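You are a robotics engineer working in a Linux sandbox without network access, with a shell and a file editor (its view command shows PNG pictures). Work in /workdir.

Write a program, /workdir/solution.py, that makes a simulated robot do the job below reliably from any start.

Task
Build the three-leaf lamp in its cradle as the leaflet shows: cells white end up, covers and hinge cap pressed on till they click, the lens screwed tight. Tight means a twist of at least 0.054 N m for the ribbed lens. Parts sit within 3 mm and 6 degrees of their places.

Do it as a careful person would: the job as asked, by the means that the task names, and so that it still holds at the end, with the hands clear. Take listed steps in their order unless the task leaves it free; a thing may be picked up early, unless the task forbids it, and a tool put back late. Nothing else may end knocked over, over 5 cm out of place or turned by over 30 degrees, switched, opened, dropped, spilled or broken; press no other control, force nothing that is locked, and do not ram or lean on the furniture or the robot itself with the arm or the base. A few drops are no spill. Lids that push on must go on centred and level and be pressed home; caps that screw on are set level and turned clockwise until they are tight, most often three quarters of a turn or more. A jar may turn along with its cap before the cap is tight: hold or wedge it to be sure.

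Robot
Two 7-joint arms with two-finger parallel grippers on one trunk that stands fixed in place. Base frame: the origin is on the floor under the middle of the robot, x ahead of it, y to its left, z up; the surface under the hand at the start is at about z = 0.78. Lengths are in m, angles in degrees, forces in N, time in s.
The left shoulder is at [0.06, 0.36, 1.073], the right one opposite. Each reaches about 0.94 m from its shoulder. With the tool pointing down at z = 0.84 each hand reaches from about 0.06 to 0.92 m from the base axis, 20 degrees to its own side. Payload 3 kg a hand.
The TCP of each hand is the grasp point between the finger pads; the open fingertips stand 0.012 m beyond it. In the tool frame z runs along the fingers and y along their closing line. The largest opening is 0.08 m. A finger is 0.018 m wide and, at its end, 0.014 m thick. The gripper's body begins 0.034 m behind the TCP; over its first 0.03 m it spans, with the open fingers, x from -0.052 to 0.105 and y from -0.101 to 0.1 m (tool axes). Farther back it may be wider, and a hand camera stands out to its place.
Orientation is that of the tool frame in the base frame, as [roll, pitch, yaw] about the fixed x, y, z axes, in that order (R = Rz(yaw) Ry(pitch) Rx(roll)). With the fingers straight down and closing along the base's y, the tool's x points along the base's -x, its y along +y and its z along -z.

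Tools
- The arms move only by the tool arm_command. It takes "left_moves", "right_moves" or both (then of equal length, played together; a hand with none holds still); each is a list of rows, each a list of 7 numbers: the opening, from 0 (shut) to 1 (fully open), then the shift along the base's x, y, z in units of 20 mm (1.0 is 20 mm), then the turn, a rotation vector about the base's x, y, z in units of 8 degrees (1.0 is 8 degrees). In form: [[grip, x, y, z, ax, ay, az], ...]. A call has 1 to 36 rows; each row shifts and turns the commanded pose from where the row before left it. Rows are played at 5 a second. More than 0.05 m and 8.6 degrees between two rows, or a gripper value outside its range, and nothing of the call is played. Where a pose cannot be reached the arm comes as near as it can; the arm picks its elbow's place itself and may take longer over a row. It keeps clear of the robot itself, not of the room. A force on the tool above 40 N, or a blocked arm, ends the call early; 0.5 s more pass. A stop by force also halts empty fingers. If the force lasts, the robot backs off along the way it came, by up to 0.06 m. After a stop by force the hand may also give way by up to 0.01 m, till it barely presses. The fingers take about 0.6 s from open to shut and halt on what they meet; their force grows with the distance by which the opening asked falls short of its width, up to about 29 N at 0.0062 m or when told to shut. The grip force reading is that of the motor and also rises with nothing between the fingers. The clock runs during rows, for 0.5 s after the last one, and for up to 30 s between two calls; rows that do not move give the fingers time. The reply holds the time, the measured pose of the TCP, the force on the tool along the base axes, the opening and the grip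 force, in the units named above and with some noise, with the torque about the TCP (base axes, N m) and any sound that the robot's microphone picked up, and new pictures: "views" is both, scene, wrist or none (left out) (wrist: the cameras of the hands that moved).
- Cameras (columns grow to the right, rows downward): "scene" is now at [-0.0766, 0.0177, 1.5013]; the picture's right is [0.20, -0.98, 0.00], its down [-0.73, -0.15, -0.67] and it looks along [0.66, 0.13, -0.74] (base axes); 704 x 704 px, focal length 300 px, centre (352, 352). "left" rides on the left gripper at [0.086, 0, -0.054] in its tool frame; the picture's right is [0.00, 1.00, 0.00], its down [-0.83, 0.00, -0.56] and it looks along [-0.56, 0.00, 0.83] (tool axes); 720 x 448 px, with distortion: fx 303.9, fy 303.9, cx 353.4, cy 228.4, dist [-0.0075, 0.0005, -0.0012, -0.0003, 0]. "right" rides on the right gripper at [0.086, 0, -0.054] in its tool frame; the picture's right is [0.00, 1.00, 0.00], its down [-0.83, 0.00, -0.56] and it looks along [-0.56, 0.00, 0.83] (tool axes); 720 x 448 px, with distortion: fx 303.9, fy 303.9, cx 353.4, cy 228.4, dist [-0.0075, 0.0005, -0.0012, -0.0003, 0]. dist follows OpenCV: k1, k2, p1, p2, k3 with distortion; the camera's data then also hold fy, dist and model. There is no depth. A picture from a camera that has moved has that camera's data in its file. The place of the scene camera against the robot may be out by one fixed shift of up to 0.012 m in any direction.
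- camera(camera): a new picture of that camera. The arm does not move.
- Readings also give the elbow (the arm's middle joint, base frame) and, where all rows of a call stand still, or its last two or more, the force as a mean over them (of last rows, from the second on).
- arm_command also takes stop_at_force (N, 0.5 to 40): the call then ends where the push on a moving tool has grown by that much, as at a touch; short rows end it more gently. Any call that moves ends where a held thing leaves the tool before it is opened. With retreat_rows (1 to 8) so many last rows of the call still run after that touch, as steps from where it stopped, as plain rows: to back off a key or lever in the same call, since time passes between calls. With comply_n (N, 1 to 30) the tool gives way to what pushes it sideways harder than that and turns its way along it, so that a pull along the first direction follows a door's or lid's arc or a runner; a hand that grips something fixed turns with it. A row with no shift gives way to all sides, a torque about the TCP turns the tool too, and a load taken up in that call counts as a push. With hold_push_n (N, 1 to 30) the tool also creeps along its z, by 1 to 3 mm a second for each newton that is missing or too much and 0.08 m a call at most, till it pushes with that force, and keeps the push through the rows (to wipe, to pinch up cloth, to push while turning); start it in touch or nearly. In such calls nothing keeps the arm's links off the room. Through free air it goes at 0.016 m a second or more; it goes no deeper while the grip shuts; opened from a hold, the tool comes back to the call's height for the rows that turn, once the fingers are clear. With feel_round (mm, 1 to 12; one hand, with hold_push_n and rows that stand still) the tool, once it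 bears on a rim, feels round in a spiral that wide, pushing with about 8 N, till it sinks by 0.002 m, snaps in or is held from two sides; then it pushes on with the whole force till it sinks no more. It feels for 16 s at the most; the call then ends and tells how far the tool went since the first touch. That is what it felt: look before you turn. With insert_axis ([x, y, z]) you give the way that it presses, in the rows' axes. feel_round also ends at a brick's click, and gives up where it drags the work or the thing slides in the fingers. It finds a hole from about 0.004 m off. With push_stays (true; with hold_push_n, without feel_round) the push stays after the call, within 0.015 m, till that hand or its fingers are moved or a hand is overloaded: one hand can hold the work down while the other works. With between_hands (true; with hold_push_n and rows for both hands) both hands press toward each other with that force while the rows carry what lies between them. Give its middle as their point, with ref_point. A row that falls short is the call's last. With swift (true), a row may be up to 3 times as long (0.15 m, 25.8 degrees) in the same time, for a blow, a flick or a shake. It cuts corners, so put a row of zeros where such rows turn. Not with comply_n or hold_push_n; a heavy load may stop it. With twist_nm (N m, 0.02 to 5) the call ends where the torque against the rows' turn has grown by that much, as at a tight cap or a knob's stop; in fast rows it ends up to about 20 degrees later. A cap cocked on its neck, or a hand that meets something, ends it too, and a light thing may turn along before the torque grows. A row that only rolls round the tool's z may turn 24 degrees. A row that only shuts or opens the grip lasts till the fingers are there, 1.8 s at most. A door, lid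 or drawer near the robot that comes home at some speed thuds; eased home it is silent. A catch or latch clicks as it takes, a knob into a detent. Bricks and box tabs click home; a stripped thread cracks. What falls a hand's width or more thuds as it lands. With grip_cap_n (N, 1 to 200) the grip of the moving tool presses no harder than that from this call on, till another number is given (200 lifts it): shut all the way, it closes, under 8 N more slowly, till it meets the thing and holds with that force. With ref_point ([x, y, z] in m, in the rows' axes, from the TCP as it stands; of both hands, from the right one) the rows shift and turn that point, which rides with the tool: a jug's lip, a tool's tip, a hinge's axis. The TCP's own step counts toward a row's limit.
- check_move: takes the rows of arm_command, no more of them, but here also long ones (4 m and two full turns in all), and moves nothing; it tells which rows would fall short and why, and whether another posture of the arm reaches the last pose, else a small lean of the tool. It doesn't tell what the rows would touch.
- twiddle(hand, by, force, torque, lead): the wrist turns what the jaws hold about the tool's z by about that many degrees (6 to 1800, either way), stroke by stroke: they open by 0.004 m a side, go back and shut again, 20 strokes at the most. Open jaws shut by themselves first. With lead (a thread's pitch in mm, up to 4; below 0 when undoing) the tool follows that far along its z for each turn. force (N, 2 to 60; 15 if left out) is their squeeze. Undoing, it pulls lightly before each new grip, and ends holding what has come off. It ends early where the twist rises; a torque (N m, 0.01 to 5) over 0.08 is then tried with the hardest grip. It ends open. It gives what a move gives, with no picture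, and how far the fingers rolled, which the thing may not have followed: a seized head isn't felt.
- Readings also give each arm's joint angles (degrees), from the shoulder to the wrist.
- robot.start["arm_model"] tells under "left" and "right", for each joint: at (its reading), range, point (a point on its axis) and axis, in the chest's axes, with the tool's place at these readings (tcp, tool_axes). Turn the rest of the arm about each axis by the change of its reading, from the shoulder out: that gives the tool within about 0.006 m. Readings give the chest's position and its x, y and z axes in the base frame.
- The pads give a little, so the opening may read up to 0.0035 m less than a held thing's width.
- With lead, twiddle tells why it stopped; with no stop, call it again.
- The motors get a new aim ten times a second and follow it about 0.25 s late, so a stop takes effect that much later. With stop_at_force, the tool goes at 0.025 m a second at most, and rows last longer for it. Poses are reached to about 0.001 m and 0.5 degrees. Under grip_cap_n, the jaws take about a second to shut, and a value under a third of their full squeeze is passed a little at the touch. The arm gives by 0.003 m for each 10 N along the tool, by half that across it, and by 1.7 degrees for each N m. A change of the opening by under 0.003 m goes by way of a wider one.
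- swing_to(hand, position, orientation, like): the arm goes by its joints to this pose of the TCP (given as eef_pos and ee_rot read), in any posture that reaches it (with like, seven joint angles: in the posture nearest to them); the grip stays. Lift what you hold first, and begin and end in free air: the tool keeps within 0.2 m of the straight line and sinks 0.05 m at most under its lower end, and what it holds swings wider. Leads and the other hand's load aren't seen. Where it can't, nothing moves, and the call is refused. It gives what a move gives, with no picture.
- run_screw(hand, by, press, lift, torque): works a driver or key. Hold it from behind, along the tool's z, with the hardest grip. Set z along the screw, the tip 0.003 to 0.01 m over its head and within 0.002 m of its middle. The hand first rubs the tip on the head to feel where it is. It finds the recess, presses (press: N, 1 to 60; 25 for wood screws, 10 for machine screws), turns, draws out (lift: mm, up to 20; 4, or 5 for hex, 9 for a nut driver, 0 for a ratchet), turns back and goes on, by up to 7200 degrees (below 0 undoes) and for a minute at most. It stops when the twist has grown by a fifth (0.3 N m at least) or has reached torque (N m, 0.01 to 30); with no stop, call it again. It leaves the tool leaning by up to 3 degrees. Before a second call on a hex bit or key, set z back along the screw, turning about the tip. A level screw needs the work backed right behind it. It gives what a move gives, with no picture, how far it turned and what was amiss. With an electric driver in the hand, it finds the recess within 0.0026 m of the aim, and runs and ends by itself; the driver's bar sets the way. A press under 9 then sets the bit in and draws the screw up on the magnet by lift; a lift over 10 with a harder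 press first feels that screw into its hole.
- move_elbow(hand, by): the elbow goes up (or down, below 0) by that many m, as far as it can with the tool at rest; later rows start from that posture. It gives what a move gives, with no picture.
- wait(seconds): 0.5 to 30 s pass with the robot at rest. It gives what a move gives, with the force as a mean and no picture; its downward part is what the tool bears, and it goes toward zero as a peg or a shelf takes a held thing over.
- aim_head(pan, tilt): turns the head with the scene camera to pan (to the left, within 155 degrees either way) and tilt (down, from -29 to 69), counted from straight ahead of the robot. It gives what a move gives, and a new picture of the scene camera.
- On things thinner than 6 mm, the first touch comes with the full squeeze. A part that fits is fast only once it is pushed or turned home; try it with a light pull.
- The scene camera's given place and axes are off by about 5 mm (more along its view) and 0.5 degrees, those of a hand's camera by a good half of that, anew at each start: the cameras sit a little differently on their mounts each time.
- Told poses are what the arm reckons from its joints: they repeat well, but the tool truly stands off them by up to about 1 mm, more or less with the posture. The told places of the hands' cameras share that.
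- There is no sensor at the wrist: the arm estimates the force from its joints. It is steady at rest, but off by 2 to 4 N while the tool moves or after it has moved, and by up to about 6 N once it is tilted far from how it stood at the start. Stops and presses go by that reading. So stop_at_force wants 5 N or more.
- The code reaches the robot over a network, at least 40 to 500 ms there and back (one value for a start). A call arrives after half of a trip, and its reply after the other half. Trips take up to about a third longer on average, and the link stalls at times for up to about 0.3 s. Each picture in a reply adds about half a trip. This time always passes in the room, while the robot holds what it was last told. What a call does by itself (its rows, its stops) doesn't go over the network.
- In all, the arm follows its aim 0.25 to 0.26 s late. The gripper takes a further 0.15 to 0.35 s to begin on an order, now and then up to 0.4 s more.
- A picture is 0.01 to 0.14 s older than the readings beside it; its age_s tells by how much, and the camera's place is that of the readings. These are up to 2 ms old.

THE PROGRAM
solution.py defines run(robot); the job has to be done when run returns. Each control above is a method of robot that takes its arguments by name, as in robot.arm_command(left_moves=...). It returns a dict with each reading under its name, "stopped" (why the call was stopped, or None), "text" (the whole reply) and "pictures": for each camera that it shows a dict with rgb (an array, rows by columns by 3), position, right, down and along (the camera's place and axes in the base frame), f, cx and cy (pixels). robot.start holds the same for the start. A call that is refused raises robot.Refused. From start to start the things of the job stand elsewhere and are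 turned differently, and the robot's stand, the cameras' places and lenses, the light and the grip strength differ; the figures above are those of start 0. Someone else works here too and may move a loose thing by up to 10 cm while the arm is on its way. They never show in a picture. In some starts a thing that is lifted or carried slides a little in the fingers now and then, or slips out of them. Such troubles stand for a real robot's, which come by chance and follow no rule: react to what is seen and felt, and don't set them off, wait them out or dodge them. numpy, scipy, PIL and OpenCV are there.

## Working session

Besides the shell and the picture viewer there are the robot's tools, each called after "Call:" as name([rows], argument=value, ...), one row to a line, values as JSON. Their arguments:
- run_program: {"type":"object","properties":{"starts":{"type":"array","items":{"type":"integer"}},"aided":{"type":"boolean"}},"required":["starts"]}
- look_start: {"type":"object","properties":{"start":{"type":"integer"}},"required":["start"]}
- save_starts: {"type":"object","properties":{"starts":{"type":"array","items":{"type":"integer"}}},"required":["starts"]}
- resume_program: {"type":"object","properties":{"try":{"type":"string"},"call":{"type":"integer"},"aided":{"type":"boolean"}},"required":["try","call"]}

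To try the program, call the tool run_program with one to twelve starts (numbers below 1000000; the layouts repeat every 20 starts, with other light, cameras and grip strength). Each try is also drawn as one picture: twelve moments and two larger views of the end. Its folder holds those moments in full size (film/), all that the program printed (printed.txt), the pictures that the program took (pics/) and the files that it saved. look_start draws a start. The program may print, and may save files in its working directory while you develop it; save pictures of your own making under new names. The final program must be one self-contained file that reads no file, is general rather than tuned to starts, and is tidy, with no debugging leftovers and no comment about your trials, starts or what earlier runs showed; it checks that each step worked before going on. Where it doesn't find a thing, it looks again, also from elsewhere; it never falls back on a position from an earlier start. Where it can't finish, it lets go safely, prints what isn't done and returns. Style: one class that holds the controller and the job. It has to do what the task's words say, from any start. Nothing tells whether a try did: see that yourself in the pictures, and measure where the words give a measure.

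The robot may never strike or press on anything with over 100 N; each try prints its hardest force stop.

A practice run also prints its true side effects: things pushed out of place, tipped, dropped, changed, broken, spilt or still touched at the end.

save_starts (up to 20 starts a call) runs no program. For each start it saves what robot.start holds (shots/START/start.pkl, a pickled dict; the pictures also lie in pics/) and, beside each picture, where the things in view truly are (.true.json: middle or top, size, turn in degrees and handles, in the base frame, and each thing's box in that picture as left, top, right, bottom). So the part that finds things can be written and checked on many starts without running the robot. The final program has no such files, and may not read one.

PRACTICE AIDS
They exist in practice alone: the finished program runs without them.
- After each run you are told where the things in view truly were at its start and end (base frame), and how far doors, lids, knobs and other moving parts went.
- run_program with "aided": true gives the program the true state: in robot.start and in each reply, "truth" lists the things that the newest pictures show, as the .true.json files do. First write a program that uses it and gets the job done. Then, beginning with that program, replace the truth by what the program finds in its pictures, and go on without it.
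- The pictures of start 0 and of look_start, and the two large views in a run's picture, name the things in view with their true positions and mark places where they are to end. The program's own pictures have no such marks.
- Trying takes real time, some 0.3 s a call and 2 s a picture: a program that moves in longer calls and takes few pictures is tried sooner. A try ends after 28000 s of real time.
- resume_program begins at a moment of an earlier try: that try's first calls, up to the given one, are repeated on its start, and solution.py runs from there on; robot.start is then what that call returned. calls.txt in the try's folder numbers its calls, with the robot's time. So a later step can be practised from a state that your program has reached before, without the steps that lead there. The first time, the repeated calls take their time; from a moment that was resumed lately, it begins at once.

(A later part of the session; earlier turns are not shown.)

```bash
cd /workdir && cat src/e_plan.py
```

```text
# ---------------------------------------------------------------- planning

SIDE = {"left": 1, "right": -1}
OTHER = {"left": "right", "right": "left"}
ROUND = range(0, 360, 15)
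NO_WAY = Record(cost=np.inf)


def fitting(turns, entry, beyond, slack, force, drops=(0,), lean=55, tip=(0, 0, 0), aim=0.8):
    """How a part goes into its seat.

    turns: those about its axis that leave it the same. entry: how deep it goes in. beyond: how much deeper the hand aims.
    slack: how far short it may stop. force: the most that it may take. drops: the heights from which it may be let go.
    lean: the most that the tool may lean. tip and aim: its point that goes in first, and how truly that must be aimed.
    """
    return Record(**locals())


FITTING = {
    "hub": fitting((0, 120, 240), entry=26, beyond=1, slack=4, force=8, drops=(0, 6, 12, 16)),
    "cell": fitting(ROUND, entry=36, beyond=0, slack=5, force=7, drops=(10, 14, 18, 22), lean=33),
    "leaf": fitting((0,), entry=7, beyond=2, slack=2.5, force=6, tip=(51, 0, 5), aim=0.45),
    "strip": fitting((0, 180), entry=10, beyond=3, slack=2, force=6, drops=(0, 9.6)),
    "cover": fitting((0, 180), entry=4, beyond=8, slack=1.2, force=16),
    "cap": fitting(ROUND, entry=14, beyond=12, slack=1.2, force=24),
    "lens": fitting(ROUND, entry=4, beyond=3, slack=2, force=6)}
SNAPS = ("cover", "cap")

# The hub and the leaves have some play in the cradle: how much, about which point, and what rides on them.
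PLAY = {"hub": Record(spread=(0.3, 0.3, 0.15, 1.2, 1.2, 1.5), pivot=(0, 0, 13), riders=("cap", "lens")),
        "leaf": Record(spread=(0.7, 0.6, 0.2, 0.4, 0.3, 0.8), pivot=(0, 0, 0), riders=("strip", "cover"))}


def spaced(low, high, step):
    return range(low, high + 1, step)


def grips(width, yaws, pitches, points, axes=np.eye(4), twists=((0, 0, 0),)):
    """Tool poses in a part's frame that shut on that width. points are x, z, how far the TCP stays back, and a cost.

    With a twist (turns about x and z, and a step aside) the tool comes askew, and the shutting fingers bring the part in line.
    Grips of one family differ only in their twist or, on a round part, in their yaw.
    """
    found = []
    for pitch, flip, (x, z, back, cost) in product(pitches, (0, 180), points):
        family, tool = object(), turn("y", pitch) @ turn("z", flip) @ DOWN @ shift(z=-back)
        for about_x, about_z, aside in twists:
            twist = turn("x", about_x) @ turn("z", about_z) @ shift(y=aside)
            skew, roll = np.arcsin(abs((inv(tool) @ twist @ tool)[1, [0, 2]]))
            span = (width + 18 * np.sin(skew)) / np.cos(skew) + 2 * abs(aside)
            for yaw in yaws:
                at = axes @ turn("z", yaw) @ shift(x, 0, z)
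                found.append(Record(
                    pose=at @ tool, take=at @ twist @ tool, width=width, span=span,
                    family=(family, 0 if yaws is ROUND else yaw), plain=not (about_x or about_z or aside),
                    cost=cost + min(abs(pitch), 90) / 40 + 5 * skew + 14 * roll + abs(aside) / 8))
    return found


def plate_grips(z, blind_cost):
    """Across a leaf or a cover: from above or below, also askew, and by its two faces.

    blind_cost is added where the camera is not on the side of the hinge.
    """
    def places(reach, step, *backs):
        return [(x, z, back, abs(x) / 25 + cost) for x in spaced(-reach, reach, step) for back, cost in backs]

    found = grips(40, [0], [*spaced(-50, 50, 10), -90, 90, *spaced(140, 220, 20)], places(35, 7, (8, 0), (11, 0.8), (13.5, 1.8)))
    found += grips(40, [0], (-20, 0, 20, 180), places(21, 14, (9, 1), (11.5, 1.8)),
                   twists=list(product((-12, -6, 0, 6, 12), (-40, -28, -15, 0, 15, 28, 40), [0])))
    found += grips(13, [0], (0, 180), [(x, y, 4, 2) for x in (-20, 20) for y in (-13, 13)], shift(z=6.5) @ turn("x", 90))
    for grip in found:
        grip.cost += blind_cost * (grip.pose[0, 0] < 0)
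    return found


def corner_grips(pitch):
    """Across a cell that leans on something, with just the corners of the pads."""
    sine, cosine = np.sin(np.radians(pitch)), np.cos(np.radians(pitch))
    points = [(0, z, 12 + (9 * cosine - 3.8) / sine, 3) for z in (17, 22, 27, 32)]
    return grips(14, (-9, 0, 9), [pitch], points, twists=[(0, 0, aside) for aside in (-14, -7, 0, 7, 14)])


GRIPS = {
    "hub": grips(56, (0, 120, 240), spaced(-40, 40, 10), [(4.5, 56, 0, 0), (4.5, 58, 5, 0.4), (4.5, 68, 0, 0.8)])
    + grips(25.8, spaced(0, 330, 30), spaced(60, 180, 15), [(0, 16, 2, 1)]),
    "cell": grips(14, ROUND, spaced(0, 180, 10), [(0, 41, 3, 0), (0, 41, 6, 0.5), (0, 39, 9, 1), (0, 30, 9, 1.3),
                                                  (0, 20, 8, 1.5), (0, 10, 5, 1.2), (0, 10, 8, 1.5)])
    + [grip for pitch in spaced(44, 70, 2) for grip in corner_grips(pitch)],
    "leaf": plate_grips(6.5, 1.5),
    "cover": plate_grips(9, 0),
    "strip": grips(8, [90], [0], [(0, 3.8, 10, 0)]) + grips(12, [0], [0], [(0, 3.8, 10, 0.5)])
    + grips(30, [0], spaced(160, 200, 10), [(x, 0.8, back, 1 + abs(x) / 25 + cost) for x in spaced(-24, 24, 12)
                                            for back, cost in ((7, 0), (9, 0.5))]),
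    "cap": grips(53.8, ROUND, (0, 10), [(0, 10, 10, 0), (0, 10, 13, 0.8)]) + grips(53.8, ROUND, (75, 90), [(0, 13.5, 9, 2)]),
    "lens": grips(51, ROUND, (0, 10, 20, 30, 70, 90, 110, 160, 180), [(0, 9, 7.5, 0), (0, 9, 12, 0.8)])}


def misfit(item, seat):
    """How far any point of the part lies aside of where it belongs, and how far any stands proud."""
    offset = inv(seat) @ item.pose
    if FITTING[item.kind].turns is ROUND:
        offset = offset @ turn("z", -heading(offset[:3, 0]))
    moves = carry(offset, item.form.corners) - item.form.corners
    return norm(moves[:, :2], axis=1).max(), moves[:, 2].max()


def yaw_of(pose):
    """How far a tool pose is turned about itself, taking it as a lean from pointing down and such a turn."""
    return np.degrees(np.arctan2(-pose[1, 0] - pose[0, 1], pose[1, 1] - pose[0, 0]))


def easy_yaw(hand, pose):
    """The yaw at which the last joint is in the middle of its range."""
    return heading(pose[:2, 3] - (60, 360 * SIDE[hand])) - 45 * SIDE[hand]


def strain(hand, pose):
    """A cost for a tool pose: infinite where the arm won't reach it."""
    wrist = pose[:3, 3] - 207 * pose[:3, 2] - (60, 360 * SIDE[hand], 1073)
    along = wrist @ pose[:3, 2]
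    stretch = np.hypot(along, np.sqrt(wrist @ wrist - along ** 2) - 88)
    twist = abs(wrap(yaw_of(pose) - easy_yaw(hand, pose)))
    lean = np.degrees(np.arccos(min(max(-pose[2, 2], -1), 1)))
    if stretch > 714 or twist > 152 or lean > 100:
        return np.inf
    return lean / 40 + (twist / 150) ** 2 * 0.6 + max(stretch - 670, 0) / 40


def between(hand, start, yaw, goal, count=None):
    """Poses from start (whose yaw, not wrapped, is given) to goal, a row apart, and the last one's yaw."""
    lean, goal_lean = (rotvec(facing(-pose[:3, 2])) for pose in (start, goal))
    middle = yaw if abs(wrap(yaw_of(goal) - yaw)) < 10 else easy_yaw(hand, goal)
    goal_yaw = middle + wrap(yaw_of(goal) - middle)
    way = goal[:3, 3] - start[:3, 3]
    count = count or int(max(norm(way) / 40, (norm(goal_lean - lean) + abs(goal_yaw - yaw)) / 8.2)) + 1
    return [shift(*(start[:3, 3] + share * way)) @ spin(lean + share * (goal_lean - lean))
            @ turn("z", yaw + share * (goal_yaw - yaw)) @ DOWN for share in np.arange(1, count + 1) / count], goal_yaw


def hand_things(pose, opening):
    return [thing("fingers", finger_form(round(opening)), pose), thing("body", FORMS["body"], pose)]


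def hand_room(pose, opening, things, enough=6.0):
    """How far the hand stays from the things; its body is given a wider berth than its fingers."""
    things = [item for item in things if item.form.radius + 300 > norm(centre(item) - pose[:3, 3])]
    room = clearance(carry(pose, finger_form(round(opening)).skin), things, enough)
    return room if room < 0 else min(room, clearance(carry(pose, FORMS["body"].skin), things, enough + 3) - 3)


def least_room(poses, things):
    """The least room that the hand has at these poses and openings, as a cost."""
    least = np.inf
    for pose, opening in poses:
        least = min(least, hand_room(pose, opening, things))
        if least <= 1:
            return np.inf
    return 1.5 / least - 0.25


def clears_part(kind, grip):
    """Whether the open hand can come to that grip without touching the part itself."""
    return hand_room(grip.take, grip.span + 6, [thing(kind, FORMS[kind], np.eye(4))]) > -0.3


def approach(pose, grip, things):
    """The cost of the room that the hand has as it comes to the grip at that pose, and its best opening."""
    options = [(np.inf, 0)]
    for gap, cost in ((7, 0), (3.5, 0.6)):
        opening = min(grip.span + 2 * gap, 80)
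        if cost < min(options)[0]:
            way = [(pose, opening), (pose, grip.span), (pose @ shift(z=-18), opening), (pose @ shift(z=-40), opening)]
            options.append((cost + least_room(way, things), opening))
    return min(options)


def cheapest(options, extra):
    """The options, cheapest first, once each has been given its extra cost; works out no more of those than it must."""
    done = []
    for option in sorted((option for option in options if option.cost < np.inf), key=lambda option: option.cost):
        while done and done[0].cost <= option.cost:
            yield done.pop(0)
        option.cost += extra(option)
        if option.cost < np.inf:
            done = sorted(done + [option], key=lambda other: other.cost)
    yield from done


def by_family(function):
    """Remembers what a function of a hand and a grip gave for each family of grips."""
    memory = {}

    def remembered(hand, grip):
        if (hand, grip.family) not in memory:
            memory[hand, grip.family] = function(hand, grip)
        return memory[hand, grip.family]

    return remembered


def placements(places, things, hand, grip):
    """The ways to bring a part, so held, to one of the places and let go of it there, the best first."""
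    options = [Record(place=place, pose=place.pose @ grip.pose, cost=place.cost) for place in places]
    for option in options:
        option.cost += strain(hand, option.pose) if option.pose[2, 2] < -np.cos(np.radians(option.place.lean)) else np.inf
    return cheapest(options, lambda option: least_room([(option.pose @ shift(z=-back), grip.width + 7) for back in (0, 25)], things))


def best_placement(places, things, hand, grip):
    return next(placements(places, things, hand, grip), NO_WAY)


def seat_places(kind, seat):
    rules = FITTING[kind]
    return [Record(pose=shift(z=drop) @ seat @ turn("z", angle), turn=turn("z", angle), drop=drop, lean=rules.lean,
                   cost=2 * drop / rules.entry) for angle in rules.turns for drop in rules.drops]


def elbow_room(point, things):
    """How far the things stay from a part at this point and from a hand over it."""
    return min(clearance((point + 10 * UP)[None], standing(things), 99) + 50, clearance((point + 50 * UP)[None], things[:1], 150))


def free_spots(kind, board, things):
    """Points on the board or the bench with room for a part, each with a cost: the best few on either side."""
    found = []
    for side in (1, -1):
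        spots = [carry(board, (x, y * side, -8 * (y > 400))) for y in (*spaced(130, 330, 40), 450, 500) for x in spaced(-45, 90, 45)]
        spots = [(spot, elbow_room(spot, things)) for spot in spots]
        spots = [(spot, (150 - room) / 50 + norm(spot - board[:3, 3]) / 500) for spot, room in spots
                 if clearance((spot + 5 * UP)[None], standing(things), 99) > FORMS[kind].radius + 8]
        found += sorted(spots, key=lambda entry: entry[1])[:4]
    return found


def upright_places(kind, board, things):
    """Where a part can be put by, the right way up."""
    spots = [(carry(board, (82, 208, 1)), 0)] if kind == "hub" else free_spots(kind, board, things)
    return [Record(pose=shift(*spot) @ turn("z", yaw), lean=73, cost=cost) for spot, cost in spots for yaw in range(0, 360, 30)]


def loose_places(item, grip, spots):
    """Where a part can be put by as it hangs in that grip from a hand that points down."""
    hanging = DOWN @ inv(grip.pose)
    lowest = min(carry(hanging, item.form.corners)[:, 2].min(), -14)
    return [Record(pose=shift(*(spot - lowest * UP)) @ turn("z", yaw) @ hanging, lean=5, cost=6 + cost)
            for spot, cost in spots for yaw in (-90, 0, 90)]


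def drags(part, hands, things):
    """The ways to drag the part into the open with the shut fingertips on top of it, the best first."""
    skin, middle, obstacles = carry(part.pose, part.form.skin), centre(part), standing(things)
    top = (*middle[:2], skin[norm(skin[:, :2] - middle[:2], axis=1) < 22, 2].max() + 12)
    least = min(clearance(skin + 1.5 * UP, things, 1), 0) - 0.5
    steps = [carry(turn("z", angle), (length, 0, 0)) for angle in range(0, 360, 30) for length in (40, 70, 100)]
    steps = [step for step in steps if all(clearance(skin + 1.5 * UP + share * step, things, 1) > least for share in (0.15, 0.4, 0.7, 1))]
    options = [Record(hand=hand, pose=shift(*top) @ turn("z", yaw) @ turn("y", lean) @ DOWN, step=step,
                      cost=cost + norm(step) / 100 - elbow_room(middle + step, things) / 20)
               for hand, cost in hands.items() for step in steps for yaw in range(0, 360, 30) for lean in (0, -20, 20)]
    for option in options:
        option.cost += strain(option.hand, option.pose) + strain(option.hand, shift(*option.step) @ option.pose)
    return cheapest(options, lambda option: least_room(
        [(shift(*(share * option.step)) @ option.pose, 0) for share in (0, 0.3, 0.6, 1)], obstacles))


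def handovers(kind, onward, things, giver, first):
    """The ways for the other hand to take over a part that the giver holds by the first grip, the best first."""
    taker, giving = OTHER[giver], hand_things(first.pose, first.width + 7)

    def extra(option):
        second = option.grip
        cost = onward(taker, second).cost
        if cost == np.inf or min(hand_room(second.pose @ shift(z=-back), second.width + 14, giving) for back in (0, 30)) < 4:
            return np.inf
        tools = {giver: first.pose, taker: second.pose}
        level = turn("x", -90) @ inv(facing(tools["right"][:3, 2] - tools["left"][:3, 2]))
        meetings = [Record(pose=shift(400, 0, z) @ turn("z", yaw) @ turn("y", roll) @ level, cost=(z - 970) / 200)
                    for z in (970, 1050) for yaw in (-20, 0, 20) for roll in range(0, 360, 30)]
        for meeting in meetings:
            meeting.cost += sum(strain(hand, meeting.pose @ tool) for hand, tool in tools.items()) / 2
        meeting = next(cheapest(meetings, lambda one: least_room([(one.pose @ tool, 80) for tool in tools.values()], things)), NO_WAY)
        if meeting is not NO_WAY:
            option.pose, option.taking = meeting.pose @ first.pose, meeting.pose @ second.pose
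        return cost + meeting.cost if clears_part(kind, second) else np.inf

    seconds = [Record(grip=grip, cost=grip.cost) for grip in GRIPS[kind]
               if grip.plain and grip.pose[2, 2] < -0.6 and grip.pose[:3, 2] @ first.pose[:3, 2] < 0.4]
    return cheapest(sorted(seconds, key=lambda option: option.cost)[:60], extra)


def picks(part, hands, things, routes):
    """The ways to pick the part up: for each route in turn the best few.

    A route is a name and a function of the hand and the grip that gives the best way on from there.
    """
    def extra(onward, plan):
        pick = plan.pick
        if pick.room is None:
            pick.room, pick.opening = approach(pick.pose, pick.grip, things)
        if pick.room == np.inf or not clears_part(part.kind, pick.grip):
            return np.inf
        plan.onward = onward(pick.hand, pick.grip)
        return pick.room + plan.onward.cost

    if FITTING[part.kind].turns is ROUND:
        part.pose = part.pose @ turn("z", heading(part.pose[2, :2]))
    options = [Record(hand=hand, grip=grip, pose=part.pose @ grip.take, cost=grip.cost + cost, room=None)
               for hand, cost in hands.items() for grip in GRIPS[part.kind] if part.pose[2, :3] @ grip.take[:3, 2] < -0.4]
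    for pick in options:
        pick.cost += strain(pick.hand, pick.pose)
    for route, onward in routes:
        plans = [Record(pick=pick, route=route, cost=pick.cost) for pick in options]
        yield from islice(cheapest(plans, partial(extra, onward)), 15)
```

```bash
cd /workdir && cat src/a_geom.py src/b_models.py
```

```text
"""Builds the three-leaf lamp in its cradle with two arms and their hand cameras.

Lengths are in mm and angles in degrees. A pose is a 4 x 4 matrix in the base frame.
Every part is modelled as a few convex solids; the same models serve to find the parts in
pictures, to measure how they sit in the fingers, and to keep the hands clear of things.
"""
from contextlib import suppress
from functools import lru_cache, partial
from itertools import islice, product
from types import SimpleNamespace as Record

import cv2
import numpy as np
from numpy.linalg import inv, norm
from scipy.spatial import ConvexHull
from scipy.spatial.transform import Rotation


# ---------------------------------------------------------------- poses

def shift(x=0.0, y=0.0, z=0.0):
    pose = np.eye(4)
    pose[:3, 3] = x, y, z
    return pose


def spin(vector):
    """The turn about the origin by a rotation vector."""
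    pose = np.eye(4)
    pose[:3, :3] = cv2.Rodrigues(np.radians(np.asarray(vector, float)))[0]
    return pose


def turn(axis, angle):
    return spin([angle * (axis == name) for name in "xyz"])


def rotvec(pose):
    return Rotation.from_matrix(pose[:3, :3]).as_rotvec(degrees=True)


def carry(pose, points):
    return np.asarray(points) @ pose[:3, :3].T + pose[:3, 3]


def placed(pose, point):
    """The orientation of pose, at point."""
    return shift(*(np.asarray(point) - pose[:3, 3])) @ pose


def angle_between(a, b):
    return np.degrees(np.arctan2(norm(np.cross(a, b)), np.dot(a, b)))


def unit(vectors):
    return vectors / np.maximum(norm(vectors, axis=-1, keepdims=True), 1e-9)


def heading(vector):
    return np.degrees(np.arctan2(vector[1], vector[0]))


def wrap(angle, period=360.0):
    return (angle + period / 2) % period - period / 2


def facing(direction):
    """The shortest turn that takes z to the direction."""
    return spin(unit(np.cross(UP, direction) + (1e-8, 0, 0)) * angle_between(UP, direction))


UP = np.array([0.0, 0.0, 1.0])
DOWN = turn("y", 180)


# ---------------------------------------------------------------- solids

COLOURS = ["any", "orange", "purple", "white", "dark", "tan", "bright"]


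def solid(points, colour=None, hides=True):
    """A convex solid. Without a colour its edges are not looked for in pictures."""
    return Record(points=np.asarray(points, float), colour=colour, hides=hides)


def box(xs, ys, zs, colour=None):
    return solid([(x, y, z) for x in xs for y in ys for z in zs], colour)


def ring(radius, z, sides=36):
    angles = np.linspace(0, 2 * np.pi, sides, endpoint=False)
    radius *= 2 / (1 + np.cos(np.pi / sides))
    return np.c_[radius * np.cos(angles), radius * np.sin(angles), np.full(sides, z)]


def lathe(profile, colour=None, sides=36, hides=True):
    return solid(np.vstack([ring(radius, z, sides) for radius, z in profile]), colour, hides)


def outline(length, width, corner, z):
    """A rectangle with round corners."""
    arc = [(np.cos(a), np.sin(a)) for a in np.linspace(0, np.pi / 2, 4)]
    quarter = np.array([(length / 2 + corner * (c - 1), width / 2 + corner * (s - 1), z) for c, s in arc])
    half = np.vstack([quarter, quarter[::-1] * (-1, 1, 1)])
    return np.vstack([half, half * (-1, -1, 1)])


def slab(length, width, corner, profile, colour, hides=True):
    layers = [outline(length - 2 * inset, width - 2 * inset, corner - inset, z) for inset, z in profile]
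    return solid(np.vstack(layers), colour, hides)


def moved(pose, solids):
    return [solid(carry(pose, s.points), s.colour, s.hides) for s in solids]


def threefold(solids):
    return [s for angle in (0, 120, 240) for s in moved(turn("z", angle), solids)]


def loop(points, normal=UP):
    """A closed line that shows on a face, as edges."""
    return [(a, b, normal, normal) for a, b in zip(points, np.roll(points, -1, axis=0))]


def hull_edges(hull):
    for face, neighbours in enumerate(hull.neighbors):
        for corner, other in enumerate(neighbours):
            first, second = hull.equations[[face, other], :3]
            if other > face and first @ second < 0.99999:
                a, b = hull.points[np.delete(hull.simplices[face], corner)]
                yield a, b, first, second


def edge_points(edges, colour):
    """Rows of point, step along the edge, the normals of its two faces, and colour."""
    rows = [np.empty((0, 13))]
    for a, b, first, second in edges:
        count = max(1, round(norm(b - a) / 1.2))
        points = a + np.outer((np.arange(count) + 0.5) / count, b - a)
        rows.append(np.c_[points, np.tile(np.r_[(b - a) / count, first, second, COLOURS.index(colour)], (count, 1))])
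    return np.vstack(rows)


def flush(rows, hull):
    """Which edge points show no edge, because the hull carries one of their faces on."""
    def inside(one, two):
        points = rows[:, :3] + 0.3 * (one * rows[:, 6:9] + two * rows[:, 9:12])
        return (points @ hull.equations[:, :3].T + hull.equations[:, 3]).max(1) < 0

    return (inside(1, -1) | inside(-1, 1)) & ~inside(1, 1)


def skin(hull, spacing):
    """Points spread over the faces of a hull."""
    points = []
    for corners in hull.points[hull.simplices]:
        apex = np.argmax(norm(np.roll(corners, 1, 0) - np.roll(corners, -1, 0), axis=1))
        a, b, c = np.roll(corners, -apex, 0)
        u, v = np.meshgrid(*(np.linspace(0, 1, int(norm(p - a) / spacing) + 2) for p in (b, c)))
        points.append(a + np.c_[u[u + v < 1.001], v[u + v < 1.001]] @ np.array([b - a, c - a]))
    points = np.vstack(points)
    return points[np.unique((points / (0.6 * spacing)).round(), axis=0, return_index=True)[1]]


def shape(solids, marks=(), mark_colour="any", spacing=3.0):
    """Solids and marks, with their planes, points along their edges and points on their skin."""
    hulls = [ConvexHull(s.points) for s in solids]
    rows = [edge_points(marks, mark_colour)]
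    for s, hull in zip(solids, hulls):
        if s.colour:
            own = edge_points(hull_edges(hull), s.colour)
            for other, other_hull in zip(solids, hulls):
                if other is not s and other.colour == s.colour:
                    own = own[~flush(own, other_hull)]
            rows.append(own)
    rows = np.vstack(rows)
    bend = (rows[:, 6:9] * rows[:, 9:12]).sum(1)
    planes = [np.unique(hull.equations.round(4), axis=0) for s, hull in zip(solids, hulls) if s.hides]
    corners = np.vstack([s.points for s in solids])
    middle = (corners.min(0) + corners.max(0)) / 2 * (0, 0, 1)
    return Record(
        solids=solids, corners=corners, low=corners.min(0), high=corners.max(0), middle=middle,
        radius=norm(corners - middle, axis=1).max(),
        planes=np.vstack(planes).astype(np.float32), starts=np.cumsum([0] + [len(p) for p in planes[:-1]]),
        points=rows[:, :3], steps=rows[:, 3:6], first=rows[:, 6:9], second=rows[:, 9:12], colours=rows[:, 12],
        sharp=(bend < 0.6) | (bend > 0.99999), main=np.bincount(rows[:, 12].astype(int), minlength=1).argmax(),
        skin=np.vstack([skin(hull, spacing) for hull in hulls]) if spacing else corners)


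def thing(kind, form, pose):
    return Record(kind=kind, form=form, pose=pose, merit=0.7, flat=False, refusals=0)


def centre(item):
    return carry(item.pose, item.form.middle)


def distances(form, points):
    """How far points (in the frame of the form) lie outside it; negative inside."""
    heights = points.astype(np.float32) @ form.planes[:, :3].T + form.planes[:, 3]
    return np.maximum.reduceat(heights, form.starts, axis=1).min(1)


def hidden(points, eye, item, margin):
    """Which points the item, grown by margin, hides from the eye."""
    back = inv(item.pose)
    points, eye, form = carry(back, points), carry(back, eye), item.form
    rays, to_middle = points - eye, form.middle - eye
    along = np.clip(rays @ to_middle / (rays * rays).sum(1), 0, 1)
    result = norm(along[:, None] * rays - to_middle, axis=1) < form.radius + 1
    if result.any():
        near = points[result].astype(np.float32) @ form.planes[:, :3].T + form.planes[:, 3] - margin
        far = (form.planes[:, :3] @ eye + form.planes[:, 3] - margin).astype(np.float32)
        cross = near / np.where(near == far, 1, near - far)
        enter = np.where(near > 0, np.where(far > 0, 2, cross), 0)
        leave = np.where(far > 0, np.where(near > 0, -1, cross), 1)
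        result[result] = (np.maximum.reduceat(enter, form.starts, axis=1)
                          < np.minimum.reduceat(leave, form.starts, axis=1)).any(1)
    return result


def overlap(item, other):
    """The share of the item that lies within the other's bounds."""
    points = carry(inv(other.pose) @ item.pose, 0.7 * item.form.skin + 0.3 * item.form.middle)
    return ((points > other.form.low) & (points < other.form.high)).all(1).mean()


def clearance(points, things, enough):
    """How far the points stay from the things, up to enough; negative where they reach in."""
    least = enough
    for item in things:
        local = carry(inv(item.pose), points)
        local = local[((local > item.form.low - enough) & (local < item.form.high + enough)).all(1)]
        if len(local):
            least = min(least, float(distances(item.form, local).min()))
    return least


# ---------------------------------------------------------------- models

def hub_form():
    fork = []
    for ys in ((4.6, 7.5), (-7.5, -4.6)):
        foot = [(x, y, z) for y in ys for x, z in ((26, 58.6), (37.7, 58.6), (41.5, 62.4), (41.5, 65.6), (26, 65.6))]
        fork += [solid(foot, "orange"), box((26, 32.2), ys, (65.6, 72.4), "orange"), box((36, 41.5), ys, (65.6, 72.4), "orange")]
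    body = [(15.2, 27), (25.7, 34.8), (28, 39.4), (28, 71.8)]
    holes = [edge for angle in (60, 180, 300) for edge in loop(carry(turn("z", angle) @ shift(x=14.5), ring(7.4, 71.8, 20)))]
    return shape([lathe([(4.5, 0), (12.9, 7.5), (12.9, 27)], "any", 24), lathe(body),
                  lathe(body + [(24.2, 75)], "orange", hides=False), *threefold(fork)], holes + loop(ring(22.9, 75)))


def cell_form():
    return shape([lathe([(5.8, 0), (7, 1.2), (7, 42.6)], "purple", 24), lathe([(7, 42.6), (7, 47.2)], "white", 24),
                  lathe([(7, 47.2), (7, 48), (6.6, 48.4)], "purple", 24)], loop(ring(4.6, 48.4, 20)), spacing=2)


def leaf_form():
    walls = [box((-41, 41), (17.5 * s, 19.5 * s), (1, 12.5)) for s in (-1, 1)]
    walls += [box((39.5 * s, 41.5 * s), (-18, 18), (1, 12.5)) for s in (-1, 1)]
    pin = moved(shift(50.8, 0, 7.5) @ turn("x", 90), [lathe([(1.5, 3.8 * s), (1.5, 9.1 * s)], "white", 12) for s in (-1, 1)])
    body = slab(84, 40, 4.5, [(2.7, 0), (0.8, 0.8), (0, 2.7), (0, 12.3), (0.7, 13)], "dark", hides=False)
    return shape([body, box((-40, 40), (-18, 18), (0.5, 3)), box((41.9, 54.6), (-3.8, 3.8), (4.3, 11.4), "dark"), *walls, *pin],
                 loop(outline(77.4, 33.4, 2, 12.8)))


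def strip_form():
    return shape([box((-37, 37), (-15, 15), (0, 1.6), "white"), box((-4, 4), (-6, 6), (1.6, 5.2), "dark")])


def cover_form():
    return shape([slab(84, 40, 3.2, [(1.7, 4), (0.5, 4.5), (0, 5.7), (0, 10.5), (0.75, 12.25), (2.5, 13)], "white"),
                  box((-38, 38), (-16, 16), (0, 4), "white")])


def cap_form():
    return shape([lathe([(41, 0), (41, 2)], "orange", 48), lathe([(26.9, 2), (26.9, 18), (26, 19)], "orange"),
                  lathe([(22.1, 19), (22.1, 25.6)], "orange"), lathe([(19.6, 25.6), (19.6, 26.3)], "white")],
                 loop(ring(24.5, 0), -UP))


def lens_form():
    return shape([lathe([(25.5, 0), (25.5, 16.3), (23.8, 19.6), (19, 23.3), (11, 25.4), (3, 26)], "white")],
                 loop(ring(22.5, 0), -UP))


def cradle_form():
    arm = [box((22, 124), (-19.9, 19.9), (7.7, 8), "white"), box((62.3, 120), (-12.9, 12.9), (8, 69.2), "tan"),
           box((108.3, 120), (-24.3, 24.3), (62, 69.2), "tan"),
           *(box((108.3, 120), (21.3 * s, 24.3 * s), (69.2, 75.2), "tan") for s in (-1, 1))]
    pins = [s for y in (-11, 11) for s in moved(shift(36.2, y), [lathe([(2.4, 8), (2.4, 71)], "any", 10)])]
    return shape([lathe([(34, 7.7), (34, 8)], "white"), lathe([(21.9, 8), (21.9, 34)], "tan"), *pins, *threefold(arm)],
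                 loop(ring(13.4, 34)))


def finger_solids(opening):
    tip = list(product((-9, 9), (0, 14.5), (-6, 12)))
    link = [(x, y, z) for x in (-10, 10) for y, z in ((8, -6), (14.5, -6), (27, -22), (27, -34), (11, -34), (11, -22))]
    return [solid(np.add(points, (0, opening / 2, 0)) * (1, side, 1)) for points in (tip, link) for side in (-1, 1)]


@lru_cache(maxsize=None)
def finger_form(opening):
    return shape(finger_solids(opening), spacing=3.5)


def body_form():
    """The gripper's body with its cameras and the wrist, in the tool frame."""
    def prism(section, half_width):
        return solid([(x, y, z) for x, z in section for y in (-half_width, half_width)])

    return shape([prism([(x * side, z) for x, z in ((17, -34), (22, -48), (22, -105)) for side in (-1, 1)], 101),
                  box((-31, 31), (-45, 45), (-105, -70)), box((-52, -20), (-17, 17), (-85, -46)),
                  prism([(97, -50), (77, -63), (111, -70), (91, -84)], 17), prism([(85, -66), (91, -76), (20, -88), (28, -104)], 6),
                  lathe([(46, -250), (46, -105)], sides=10), box((-30, 30), (-95, 95), (-150, -105))], spacing=8)


def pad_form(opening):
    """The borders of the black finger pads as the hand's camera sees them."""
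    lines = [((9, 9.3, -5), (9, 9.3, 7.5), (1, 1, 0)), ((7, 8.75, -6), (-8, 8.75, -6), (0, 1, -1.5)),
             ((9, 0, 8.55), (9, 8, 8.55), (1, 0, 0.9)), ((-9.3, 1, -6), (-9.3, 7.5, -6), (-0.4, 0, -1))]
    marks = [((np.add(a, (0, opening / 2, 0))) * side, np.add(b, (0, opening / 2, 0)) * side, *[unit(out * side)] * 2)
             for a, b, out in lines for side in np.array([(1, 1, 1), (1, -1, 1)])]
    return shape([box((-1, 1), (-1, 1), (-1, 1))], marks, "dark")


def holders_form():
    rings = [s for x, y, radius, top in ((82, 208, 19.8, 24), (-48, 155, 11.4, 16), (-48, 200, 11.4, 16), (-48, 245, 11.4, 16))
             for s in moved(shift(x, y), [lathe([(radius, 0), (radius, top)], "tan", 20)])]
    risers = [box((x - 10, x + 10), (y - 5, y + 5), (0, 9.5), "tan") for x in (-54, 24, 102) for y in (-229, -181)]
    return shape(rings + risers, spacing=None)


def leaflet_form():
    face = [(x, y, z) for y in (-210, 210) for x, z in ((0, 0), (0, 4), (167, 265), (171, 263), (6, 0))]
    return shape([solid(face, "white"), box((3, 190), (-210, 210), (0, 2), "white")], spacing=None)


def surroundings_form():
    """The press, its button and the trays of other work, all to be kept clear of."""
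    return shape([box((255, 560), (-570, -380), (-8, 500)), box((256, 336), (-382, -301), (-8, 59)),
                  box((277, 315), (-360, -322), (59, 80)), box((233, 258), (-362, -330), (-8, 30)),
                  box((262, 340), (-310, -255), (-8, 65)),
                  box((-100, 240), (-900, -575), (-8, 30)), box((-100, 240), (765, 1000), (-8, 90)),
                  box((320, 700), (330, 1000), (-8, 65))], spacing=None)


FORMS = {
    "hub": hub_form(), "cell": cell_form(), "leaf": leaf_form(), "strip": strip_form(), "cover": cover_form(),
    "cap": cap_form(), "lens": lens_form(), "cradle": cradle_form(), "holders": holders_form(),
    "body": body_form(), "pads": pad_form(80), "leaflet": leaflet_form(), "surroundings": surroundings_form(),
    "board": shape([box((-96, 144), (-380, 380), (-8, 0), "tan"), box((-96, 144), (-380, 380), (-60, 0))], spacing=None),
    "bench": shape([box((-135, 700), (-1000, 1000), (-80, -8))], spacing=None),
    "rails": shape([box(xs, (-1000, 1000), (-9, -8), "white") for xs in ((-150, -131), (223, 245))], spacing=None)}
```

```bash
cd /workdir && cat src/c_vision.py src/d_detect.py
```

```text
# ---------------------------------------------------------------- pictures

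BOARD_RGB = np.array([165.0, 150.0, 120.0])


def ramp(value, low, high):
    return np.clip((value - low) / (high - low), 0, 1)


def make_view(picture, eye, gain):
    """An undistorted, white-balanced picture with its gradients and a map for each colour."""
    lens = np.array([[picture["f"], 0, picture["cx"]], [0, picture.get("fy", picture["f"]), picture["cy"]], [0, 0, 1]])
    size = picture["rgb"].shape[1::-1]
    maps = cv2.initUndistortRectifyMap(lens, np.array(picture.get("dist", np.zeros(5)), float), None, lens, size, cv2.CV_32FC1)
    rgb = cv2.remap(picture["rgb"].astype(np.float32), *maps, cv2.INTER_CUBIC, borderMode=cv2.BORDER_REPLICATE)
    rgb = np.maximum(rgb, 0) * np.float32(gain)
    smooth = cv2.GaussianBlur(rgb, (0, 0), 0.7)
    level = cv2.GaussianBlur(rgb.mean(2), (0, 0), 4)[..., None] + 25
    slopes = [cv2.Scharr(smooth, cv2.CV_32F, dx, 1 - dx) / 32 / level for dx in (1, 0)]
    return Record(rgb=rgb, lens=lens, size=size, eye=eye, slopes=slopes, colours=colour_maps(rgb), fingers=[])


def colour_maps(rgb):
    def tints(blur):
        image = cv2.GaussianBlur(rgb, (0, 0), blur)
        red, green, blue = np.log(image + 6).transpose(2, 0, 1)
        return image.mean(2), red - green, blue - green

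    light, red, blue = tints(0.8)
    orange = ramp(red, 0.4, 0.6) * ramp(blue, 0.0, -0.15)
    purple = ramp(blue, 0.18, 0.33) * ramp(red, 0.03, 0.13)
    white = ramp(light, 70, 110) * ramp(blue - red, -0.21, -0.13) * ramp(red, -0.2, -0.12) * ramp(blue, 0.25, 0.15)
    tan = ramp(light, 50, 80) * ramp(blue - red, -0.15, -0.22) * ramp(red, 0.3, 0.2) * ramp(red, -0.05, 0.02)
    light, red, blue = tints(1.5)
    dark = ramp(light, 150, 115) * ramp(blue - red, -0.13, -0.03) * ramp(red, -0.2, -0.1) * ramp(blue, 0.25, 0.15)
    return np.stack([np.ones_like(light), orange, purple, white, dark, tan, ramp(light, 65, 95)]).astype(np.float32)


def project(view, points):
    local = carry(inv(view.eye), points)
    return local[..., :2] / np.maximum(local[..., 2:], 1) * np.diag(view.lens)[:2] + view.lens[:2, 2]


def at_height(view, pixels, z):
    """Where the rays through pixels meet the level z."""
    pixels = np.asarray(pixels, float)
    flat = (pixels - view.lens[:2, 2]) / np.diag(view.lens)[:2]
    rays = np.concatenate([flat, np.ones_like(flat[..., :1])], -1) @ view.eye[:3, :3].T
    return view.eye[:3, 3] + rays * (z - view.eye[2, 3]) / np.minimum(rays[..., 2:], -1e-3)


def sample(image, pixels):
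    return cv2.remap(image, pixels.astype(np.float32), None, cv2.INTER_LINEAR)


def in_frame(view, pixels, border=3):
    return ((pixels > border) & (pixels < np.array(view.size) - 1 - border)).all(-1)


def standing(things):
    """Those things that can hide others."""
    return [item for item in things if item.kind not in ("bench", "board")]


def visible_edges(items, view, others, limit):
    """Points on those edges of the items that should show in the view, with their normals in the picture."""
    eye, rows = view.eye[:3, 3], []
    for item in items:
        form = item.form
        rays = carry(inv(item.pose), eye) - form.points
        first, second = (rays * form.first).sum(1) > 0, (rays * form.second).sum(1) > 0
        keep = (first != second) | (first & form.sharp)
        rim = (first != second) & (form.colours == form.main)
        steps, outward = (v[keep] @ item.pose[:3, :3].T for v in (form.steps, form.first + form.second))
        rows.append(np.c_[carry(item.pose, form.points[keep]), steps, outward, rim[keep], form.colours[keep]])
    rows = np.vstack(rows)
    pixels = project(view, rows[:, :3])
    steps = project(view, rows[:, :3] + rows[:, 3:6]) - pixels
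    normals = unit(steps[:, ::-1] * (1, -1))
    normals[((project(view, rows[:, :3] + 0.1 * rows[:, 6:9]) - pixels) * normals).sum(1) < 0] *= -1
    lengths = norm(steps, axis=1) * in_frame(view, pixels) * (carry(inv(view.eye), rows[:, :3])[:, 2] > 15)
    spacing = max(1.5, lengths.sum() / limit)
    counts = np.diff(np.floor(np.cumsum(lengths) / spacing), prepend=0)
    index = np.flatnonzero(counts)
    for item in items:
        index = index[~hidden(rows[index, :3], eye, item, -0.15)]
    unhindered = len(index)
    for item in standing(others) + view.fingers:
        index = index[~hidden(rows[index, :3], eye, item, 0.6)]
    return Record(points=rows[index, :3], pixels=pixels[index], normals=normals[index], rim=rows[index, 9] > 0,
                  colours=rows[index, 10].astype(int), lengths=counts[index] * spacing, shown=len(index) / max(unhindered, 1))


def edge_profiles(view, edges, reach):
    """How much each pixel across an edge point looks like that edge, from 0 to 1, and the raw slopes."""
    offsets = np.arange(-reach, reach + 1)
    normals = edges.normals[:, None]
    pixels = edges.pixels[:, None] + offsets[:, None] * normals
    dx, dy = (sample(slope, pixels) for slope in view.slopes)
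    across = norm(dx * normals[..., :1] + dy * normals[..., 1:], axis=2)
    along = norm(dx * normals[..., 1:] - dy * normals[..., :1], axis=2)
    slope = np.maximum(across - along, 0).astype(np.float32)
    peak = slope / (cv2.dilate(slope, np.ones((1, 5))) + 1e-6)
    strength = slope ** 2 / (slope ** 2 + 0.035 ** 2) * peak ** 3
    x, y = np.clip((pixels - 2.5 * normals).round().astype(int), 0, np.array(view.size) - 1).transpose(2, 0, 1)
    inside = view.colours[edges.colours[:, None], y, x]
    return (strength * (0.4 + 0.6 * inside)).astype(np.float32), across


def edge_motion(view, edges, frame):
    """How many pixels each edge point moves across its edge per mm and degree of motion in frame."""
    local = carry(inv(view.eye), edges.points)
    scaled = edges.normals * np.diag(view.lens)[:2] / local[:, 2:]
    pull = np.c_[scaled, -(scaled * local[:, :2]).sum(1) / local[:, 2]] @ view.eye[:3, :3].T @ frame[:3, :3]
    return np.c_[pull, np.radians(np.cross(carry(inv(frame), edges.points), pull))]


def search_step(profiles, motion, weights, guess, spread, share):
    """The motion that puts most edge points on edges: a random search that narrows down."""
    rng = np.random.default_rng(0)
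    reach = profiles.shape[1] // 2
    rows = np.arange(len(motion)) * profiles.shape[1] + reach
    mean, root, best = np.zeros(6), np.diag(spread * share), np.zeros((1, 6))
    for blur in np.geomspace(max(reach / 9, 1), 0.8, 6):
        soft = cv2.dilate(profiles, np.ones((1, 2 * int(blur) + 1)))
        soft = cv2.GaussianBlur(soft, (2 * int(2 * blur) + 1, 1), blur)
        soft[:, [0, -1]] = 0
        steps = np.vstack([best, mean + rng.standard_normal((500, 6)) @ root.T])
        moves = np.clip(np.rint(steps @ motion.T), -reach, reach).astype(int)
        scores = soft.ravel()[rows + moves] @ weights - 0.006 * (((steps + guess) / spread) ** 2).sum(1)
        best = steps[np.argsort(-scores)[:30]]
        mean = best[:10].mean(0)
        root = 1.2 * np.linalg.cholesky(np.cov(best.T) + np.diag((0.01 * spread) ** 2))
    return best[0]


def polish_step(profiles, slopes, motion, lengths, guess, spread):
    """The robust least-squares motion that takes each edge point to the nearest edge."""
    reach = profiles.shape[1] // 2
    offsets, rows = np.arange(-reach, reach + 1), np.arange(len(motion))
    found = np.argmax((profiles * np.exp(-offsets ** 2 / 12))[:, 1:-1], axis=1) + 1
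    before, at, after = (slopes[rows, found + k] for k in (-1, 0, 1))
    misses = offsets[found] + np.clip(0.5 * (after - before) / np.maximum(2 * at - before - after, 1e-6), -0.7, 0.7)
    noise = np.hypot(0.35, 0.12 * norm(motion[:, :3], axis=1))
    step = np.zeros(6)
    for width in (3, 2, 1.5, 1.5):
        weights = profiles[rows, found] * lengths / 15 / noise ** 2 / (1 + ((misses - motion @ step) / noise / width) ** 2) ** 2
        information = motion.T @ (weights[:, None] * motion) + np.diag(spread ** -2.0)
        step = np.linalg.solve(information, motion.T @ (weights * misses) - guess / spread ** 2)
    return step


def fit(items, views, others, spread, axes=np.eye(4), pivot=None):
    """Moves the items as one till their edges lie on those of the views.

    spread is how far they may be off: 3 x mm along the axes, 3 x degrees about the pivot (else their middle).
    The result holds the motion, the moved items and how well the pictures bear them out.
    """
    spread = np.array(spread, float)
    frame = placed(axes, np.mean([centre(item) for item in items], axis=0) if pivot is None else pivot)
    guess = np.zeros(6)
    for share in (1.0, 0.35, 0, 0, None):
        motion = frame @ shift(*guess[:3]) @ spin(guess[3:]) @ inv(frame)
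        trial = [thing(item.kind, item.form, motion @ item.pose) for item in items]
        seen = [(view, visible_edges(trial, view, others, 400)) for view in views]
        seen = [(view, edges) for view, edges in seen if len(edges.points) > 5]
        if not seen:
            return Record(motion=np.eye(4), items=items, support=0.0, detail=0.0, length=0.0, shown=0.0)
        moves = np.vstack([edge_motion(view, edges, frame @ shift(*guess[:3])) for view, edges in seen])
        lengths = np.concatenate([edges.lengths for _, edges in seen])
        rims = np.concatenate([edges.rim for _, edges in seen])
        reach = int(np.clip(2.5 * (share or 0) * np.percentile(norm(moves * spread, axis=1), 90), 5, 70))
        profiles, slopes = (np.vstack(part) for part in zip(*(edge_profiles(*pair, reach) for pair in seen)))
        weights = lengths * np.where(rims, 1, 0.6)
        if share:
            guess += search_step(profiles, moves, weights / weights.sum(), guess, spread, share)
        elif share == 0:
            guess += polish_step(profiles, slopes, moves, weights, guess, spread)
    hits = profiles[:, reach - 1:reach + 2].max(1) * lengths
    return Record(motion=motion, items=trial, support=hits[rims].sum() / (lengths[rims].sum() + 10),
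                  detail=(hits - 0.2 * lengths)[~rims].sum() / lengths.sum(), length=weights.sum(),
                  shown=max(edges.shown for _, edges in seen))


def best_fit(rivals):
    """The fit that the pictures bear out best. The likeliest comes first: each later one must be clearly better."""
    longest = max(rival.length for rival in rivals) + 1
    return rivals[np.argmax([(rival.support + 0.5 * rival.detail) * rival.length / longest - 0.07 * index
                             for index, rival in enumerate(rivals)])]


# ---------------------------------------------------------------- finding parts

def lying(tilts, step, period=360, rolls=(0,)):
    return [turn("z", yaw) @ turn("y", tilt) @ turn("z", roll)
            for tilt in tilts for roll in rolls for yaw in range(0, period, step)]


NESTS_IN = {"hub": ("holders", "cradle"), "cell": ("holders", "hub"), "cap": ("hub", "cell"), "lens": ("cap",)}
BOARD_Z = 788.0
COUNT = {"hub": 1, "cell": 3, "leaf": 3, "strip": 3, "cover": 3, "cap": 1, "lens": 1}
RESTS = {
    "hub": lying((0, 180), 15, 120) + lying((62, 90), 20, rolls=(60,)),
    "cell": lying((0, 180), 360) + lying((50, 90), 15),
    "leaf": lying((0, 180), 12) + [pose @ turn("x", 90 * side) for pose in lying((0,), 15) for side in (-1, 1)],
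    "strip": lying((0, 180), 12, 180),
    "cover": lying((0, 180), 12, 180) + [pose @ turn("x", 90) for pose in lying((0,), 15)],
    "cap": lying((0, 180), 360) + lying((129,), 30),
    "lens": lying((0, 180), 360) + lying((90,), 30)}


def outlines(item, view):
    """Each solid of the item as its colour and its outline in the picture, the farthest first."""
    to_eye, found = inv(view.eye) @ item.pose, []
    for s in item.form.solids:
        local = carry(to_eye, s.points)
        front, back = local[local[:, 2] > 10][:, None], local[local[:, 2] <= 10]
        if len(front):
            cuts = front + (back - front) * (front[..., 2:] - 10) / (front[..., 2:] - back[:, 2:])
            local = np.vstack([front[:, 0], cuts.reshape(-1, 3)])
            pixels = local[:, :2] / local[:, 2:] * np.diag(view.lens)[:2] + view.lens[:2, 2]
            found.append((norm(local.mean(0)), s.colour, cv2.convexHull(pixels.round().astype(np.int32))[:, 0]))
    return [(colour, polygon) for _, colour, polygon in sorted(found, key=lambda entry: -entry[0])]


def evidence(view, colour, known):
    """For each pixel, from -1 to 1, whether it shows something new of that colour; 0 where that can't be told."""
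    covered = np.zeros((2, *view.size[::-1]), np.uint8)
    for item in standing(known) + view.fingers:
        for own, polygon in outlines(item, view):
            cv2.fillConvexPoly(covered[int(own == colour or item.kind in ("fingers", "body"))], polygon, 1)
    signs = 2 * view.colours[COLOURS.index(colour)] - 1
    signs[(covered[0] > 0) & (signs < 0)] = 0
    signs[cv2.dilate(covered[1], np.ones((3, 3))) > 0] = 0
    return signs


def template(item, view):
    """The item as it would show: its top left corner, a colour for each pixel, and weights for its key colour."""
    polygons = [entry for entry in outlines(item, view) if entry[0]]
    corners = np.vstack([polygon for _, polygon in polygons] or [(0, 0)])
    low, size = corners.min(0) - 5, np.minimum(np.ptp(corners, axis=0) + 11, 700)
    colours = np.zeros(size[::-1], np.uint8)
    for colour, polygon in polygons:
        cv2.fillConvexPoly(colours, polygon - low, COLOURS.index(colour))
    inside = np.uint8(colours == item.form.main)
    around = cv2.dilate(inside, np.ones((11, 11))) - inside
    return low, colours, np.float32(0.6 * inside / max(inside.sum(), 1) - 0.4 * around / max(around.sum(), 1))


def cut_out(image, low, shape):
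    return cv2.warpAffine(image, np.float32(np.c_[np.eye(2), -low]), (int(shape[1]), int(shape[0])))


def guesses(kind, view, signs, seed, level):
    """The ways in which a part may lie on that level near the seed pixel, each with how well its outline matches."""
    form = FORMS[kind]
    for rest in RESTS[kind]:
        middle = carry(rest, form.middle)
        height = level + middle[2] - carry(rest, form.corners)[:, 2].min()
        point = at_height(view, seed, height)
        slack = int(0.7 * form.radius * view.lens[0, 0] / max(norm(point - view.eye[:3, 3]), 100))
        low, _, weights = template(thing(kind, form, placed(rest, point - middle)), view)
        window = cut_out(signs, low - slack, np.add(weights.shape, 2 * slack))
        _, score, _, offset = cv2.minMaxLoc(cv2.matchTemplate(window, weights, cv2.TM_CCORR))
        yield score + 0.06 * rest[2, 2], thing(kind, form, placed(rest, at_height(view, np.add(seed, offset) - slack, height) - middle))


def unrest(item, known):
    """How far the item floats above the known things or sinks into them."""
    points = carry(item.pose, item.form.skin)
    sunk = -clearance(points, [other for other in known if other.kind not in NESTS_IN.get(item.kind, ())], 0)
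    return max(sunk, clearance(points, known, 20))


def judged(item, views, signs, known, eye, flat=False):
    """The item fitted to the views, with a merit up to about 1 for how its edges and colours match and how it rests."""
    freedom = [(3, 3, 0.2, 0.15, 0.15, 5)] if flat else [(3, 3, 9, 7, 7, 7), facing(centre(item) - eye)]
    result = fit([item], views, known, *freedom)
    item, match, told, spots = result.items[0], 0.0, 0.15, []
    for view, own in zip(views, signs):
        low, colours, weights = template(item, view)
        window = cut_out(own, low, weights.shape)
        match, told = match + (weights * window).sum(), told + abs(weights[window != 0]).sum()
        for colour in set(np.unique(colours)) - {0, item.form.main}:
            spots += list(cut_out(view.colours[colour], low, weights.shape)[(colours == colour) & (window != 0)] - 0.3)
    item.shown, item.flat = result.shown, flat
    item.merit = (np.sqrt(result.support * max(match / told, 0)) + 0.4 * result.detail + 0.25 * sum(spots) / (len(spots) + 15)
                  + 0.03 * item.pose[2, 2] + 0.07 * flat - 0.025 * max(unrest(item, known) - 2, 0))
    return item


def turned_over(item):
    about = item.pose @ shift(*item.form.middle)
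    return [about @ turn(axis, 180) @ inv(about) @ item.pose for axis in ("x" if item.kind != "leaf" else "xyz")]


def laid_flat(item, poses, eye, known):
    """Those poses, made level and moved along the line of sight till the part rests on something known."""
    top = known[0].pose[2, 3]
    for pose in poses:
        rest = inv(facing(pose[:3, 2] * np.sign(pose[2, 2]))) @ placed(pose, (0, 0, 0))
        middle, ray = carry(rest, item.form.middle), carry(pose, item.form.middle) - eye
        for level in top + np.array([-8, 0, 9.5][:2 + (item.kind == "strip")]):
            height = level + middle[2] - carry(rest, item.form.corners)[:, 2].min()
            flat = placed(rest, eye + ray * (height - eye[2]) / ray[2] - middle)
            if abs(pose[2, 2]) > 0.9 and abs(height - eye[2] - ray[2]) < 16 and unrest(thing(item.kind, item.form, flat), known) < 3:
                yield flat


def best_variant(item, views, signs, known, eye):
    """The item, or the same turned over, end for end, nearer, farther or lying flat, whichever suits the views best."""
    def best(poses, flat):
        return max([item] + [judged(thing(item.kind, item.form, pose), views, signs, known, eye, flat) for pose in poses],
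                   key=lambda other: other.merit)

    item = best(turned_over(item) + [shift(*(step * unit(centre(item) - eye))) @ item.pose for step in (0, -12, 12)], False)
    return best(laid_flat(item, [item.pose] + turned_over(item), eye, known), True)


def find_parts(views, colour, kinds, known, levels):
    """The parts of these kinds, all of one colour, that the views show beside the known things.

    levels(view, pixel) gives the heights on which a part may lie there.
    """
    found, signs = [], [evidence(view, colour, known) for view in views]
    for index, view in enumerate(views):
        open_area = cv2.GaussianBlur(signs[index], (0, 0), 2) > 0.3
        seeds = cv2.distanceTransform(np.uint8(open_area), cv2.DIST_L2, 3)
        while seeds.max() > (2 if colour == "purple" else 5):
            _, width, _, seed = cv2.minMaxLoc(seeds)
            cv2.circle(seeds, seed, int(10 + 1.5 * width), 0, -1)
            options = sorted((option for level in levels(view, seed) for kind in kinds
                              for option in guesses(kind, view, signs[index], seed, level)), key=lambda option: -option[0])
            rivals = []
            for score, item in options:
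                tried = [norm(rotvec(inv(rival.pose) @ item.pose)) for rival in rivals if rival.kind == item.kind]
                if score < max(0.25, options[0][0] - 0.25):
                    break
                if len(tried) < 7 and min(tried, default=180) > 25:
                    rivals.append(judged(item, views, signs, known + found, view.eye[:3, 3]))
            best = max(rivals, key=lambda item: item.merit, default=None)
            if best and best.merit > 0.3:
                best = best_variant(best, views, signs, known + found, view.eye[:3, 3])
            if best and best.merit > 0.5:
                found.append(best)
                signs = [evidence(other, colour, known + found) for other in views]
                seeds[signs[index] == 0] = 0
    return found


def find_board(views):
    """The rough pose of the bright board on the dark bench, but for a half turn."""
    xs, ys, size = np.arange(100.0, 1100, 5), np.arange(-900.0, 900, 5), np.ptp(FORMS["board"].corners, axis=0)[:2]
    grid = np.stack(np.meshgrid(xs, ys, BOARD_Z), -1)[:, :, 0]
    signs = np.zeros(grid.shape[:2], np.float32)
    for view in views:
        signs += sample(evidence(view, "bright", []), project(view, grid))
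    options = []
    for yaw in range(-90, 90, 2):
        inner, outer = (cv2.fillConvexPoly(np.zeros((181, 181), np.float32),
                                           np.int32(cv2.boxPoints(((90, 90), tuple((size + margin) / 5), yaw)).round()), 1)
                        for margin in (0, 50))
        weights = inner / inner.sum() - (outer - inner) / (outer - inner).sum()
        _, score, _, (column, row) = cv2.minMaxLoc(cv2.filter2D(np.clip(signs, -1, 1), -1, weights, borderType=cv2.BORDER_CONSTANT))
        options.append((score, shift(*grid[row, column]) @ turn("z", yaw)))
    return max(options, key=lambda option: option[0])[1]


def board_gain(views, board):
    """The factors for red, green and blue that give the board its usual colour."""
    points = carry(board, [(x, y, 0) for x in range(-80, 130, 15) for y in range(-360, 361, 15)])[None]
    colours = []
    for view in views:
        pixels = project(view, points)
        colours.append(sample(view.rgb, pixels)[sample(evidence(view, "bright", []), pixels) > 0.5])
    return BOARD_RGB / np.median(np.vstack(colours), axis=0)
```

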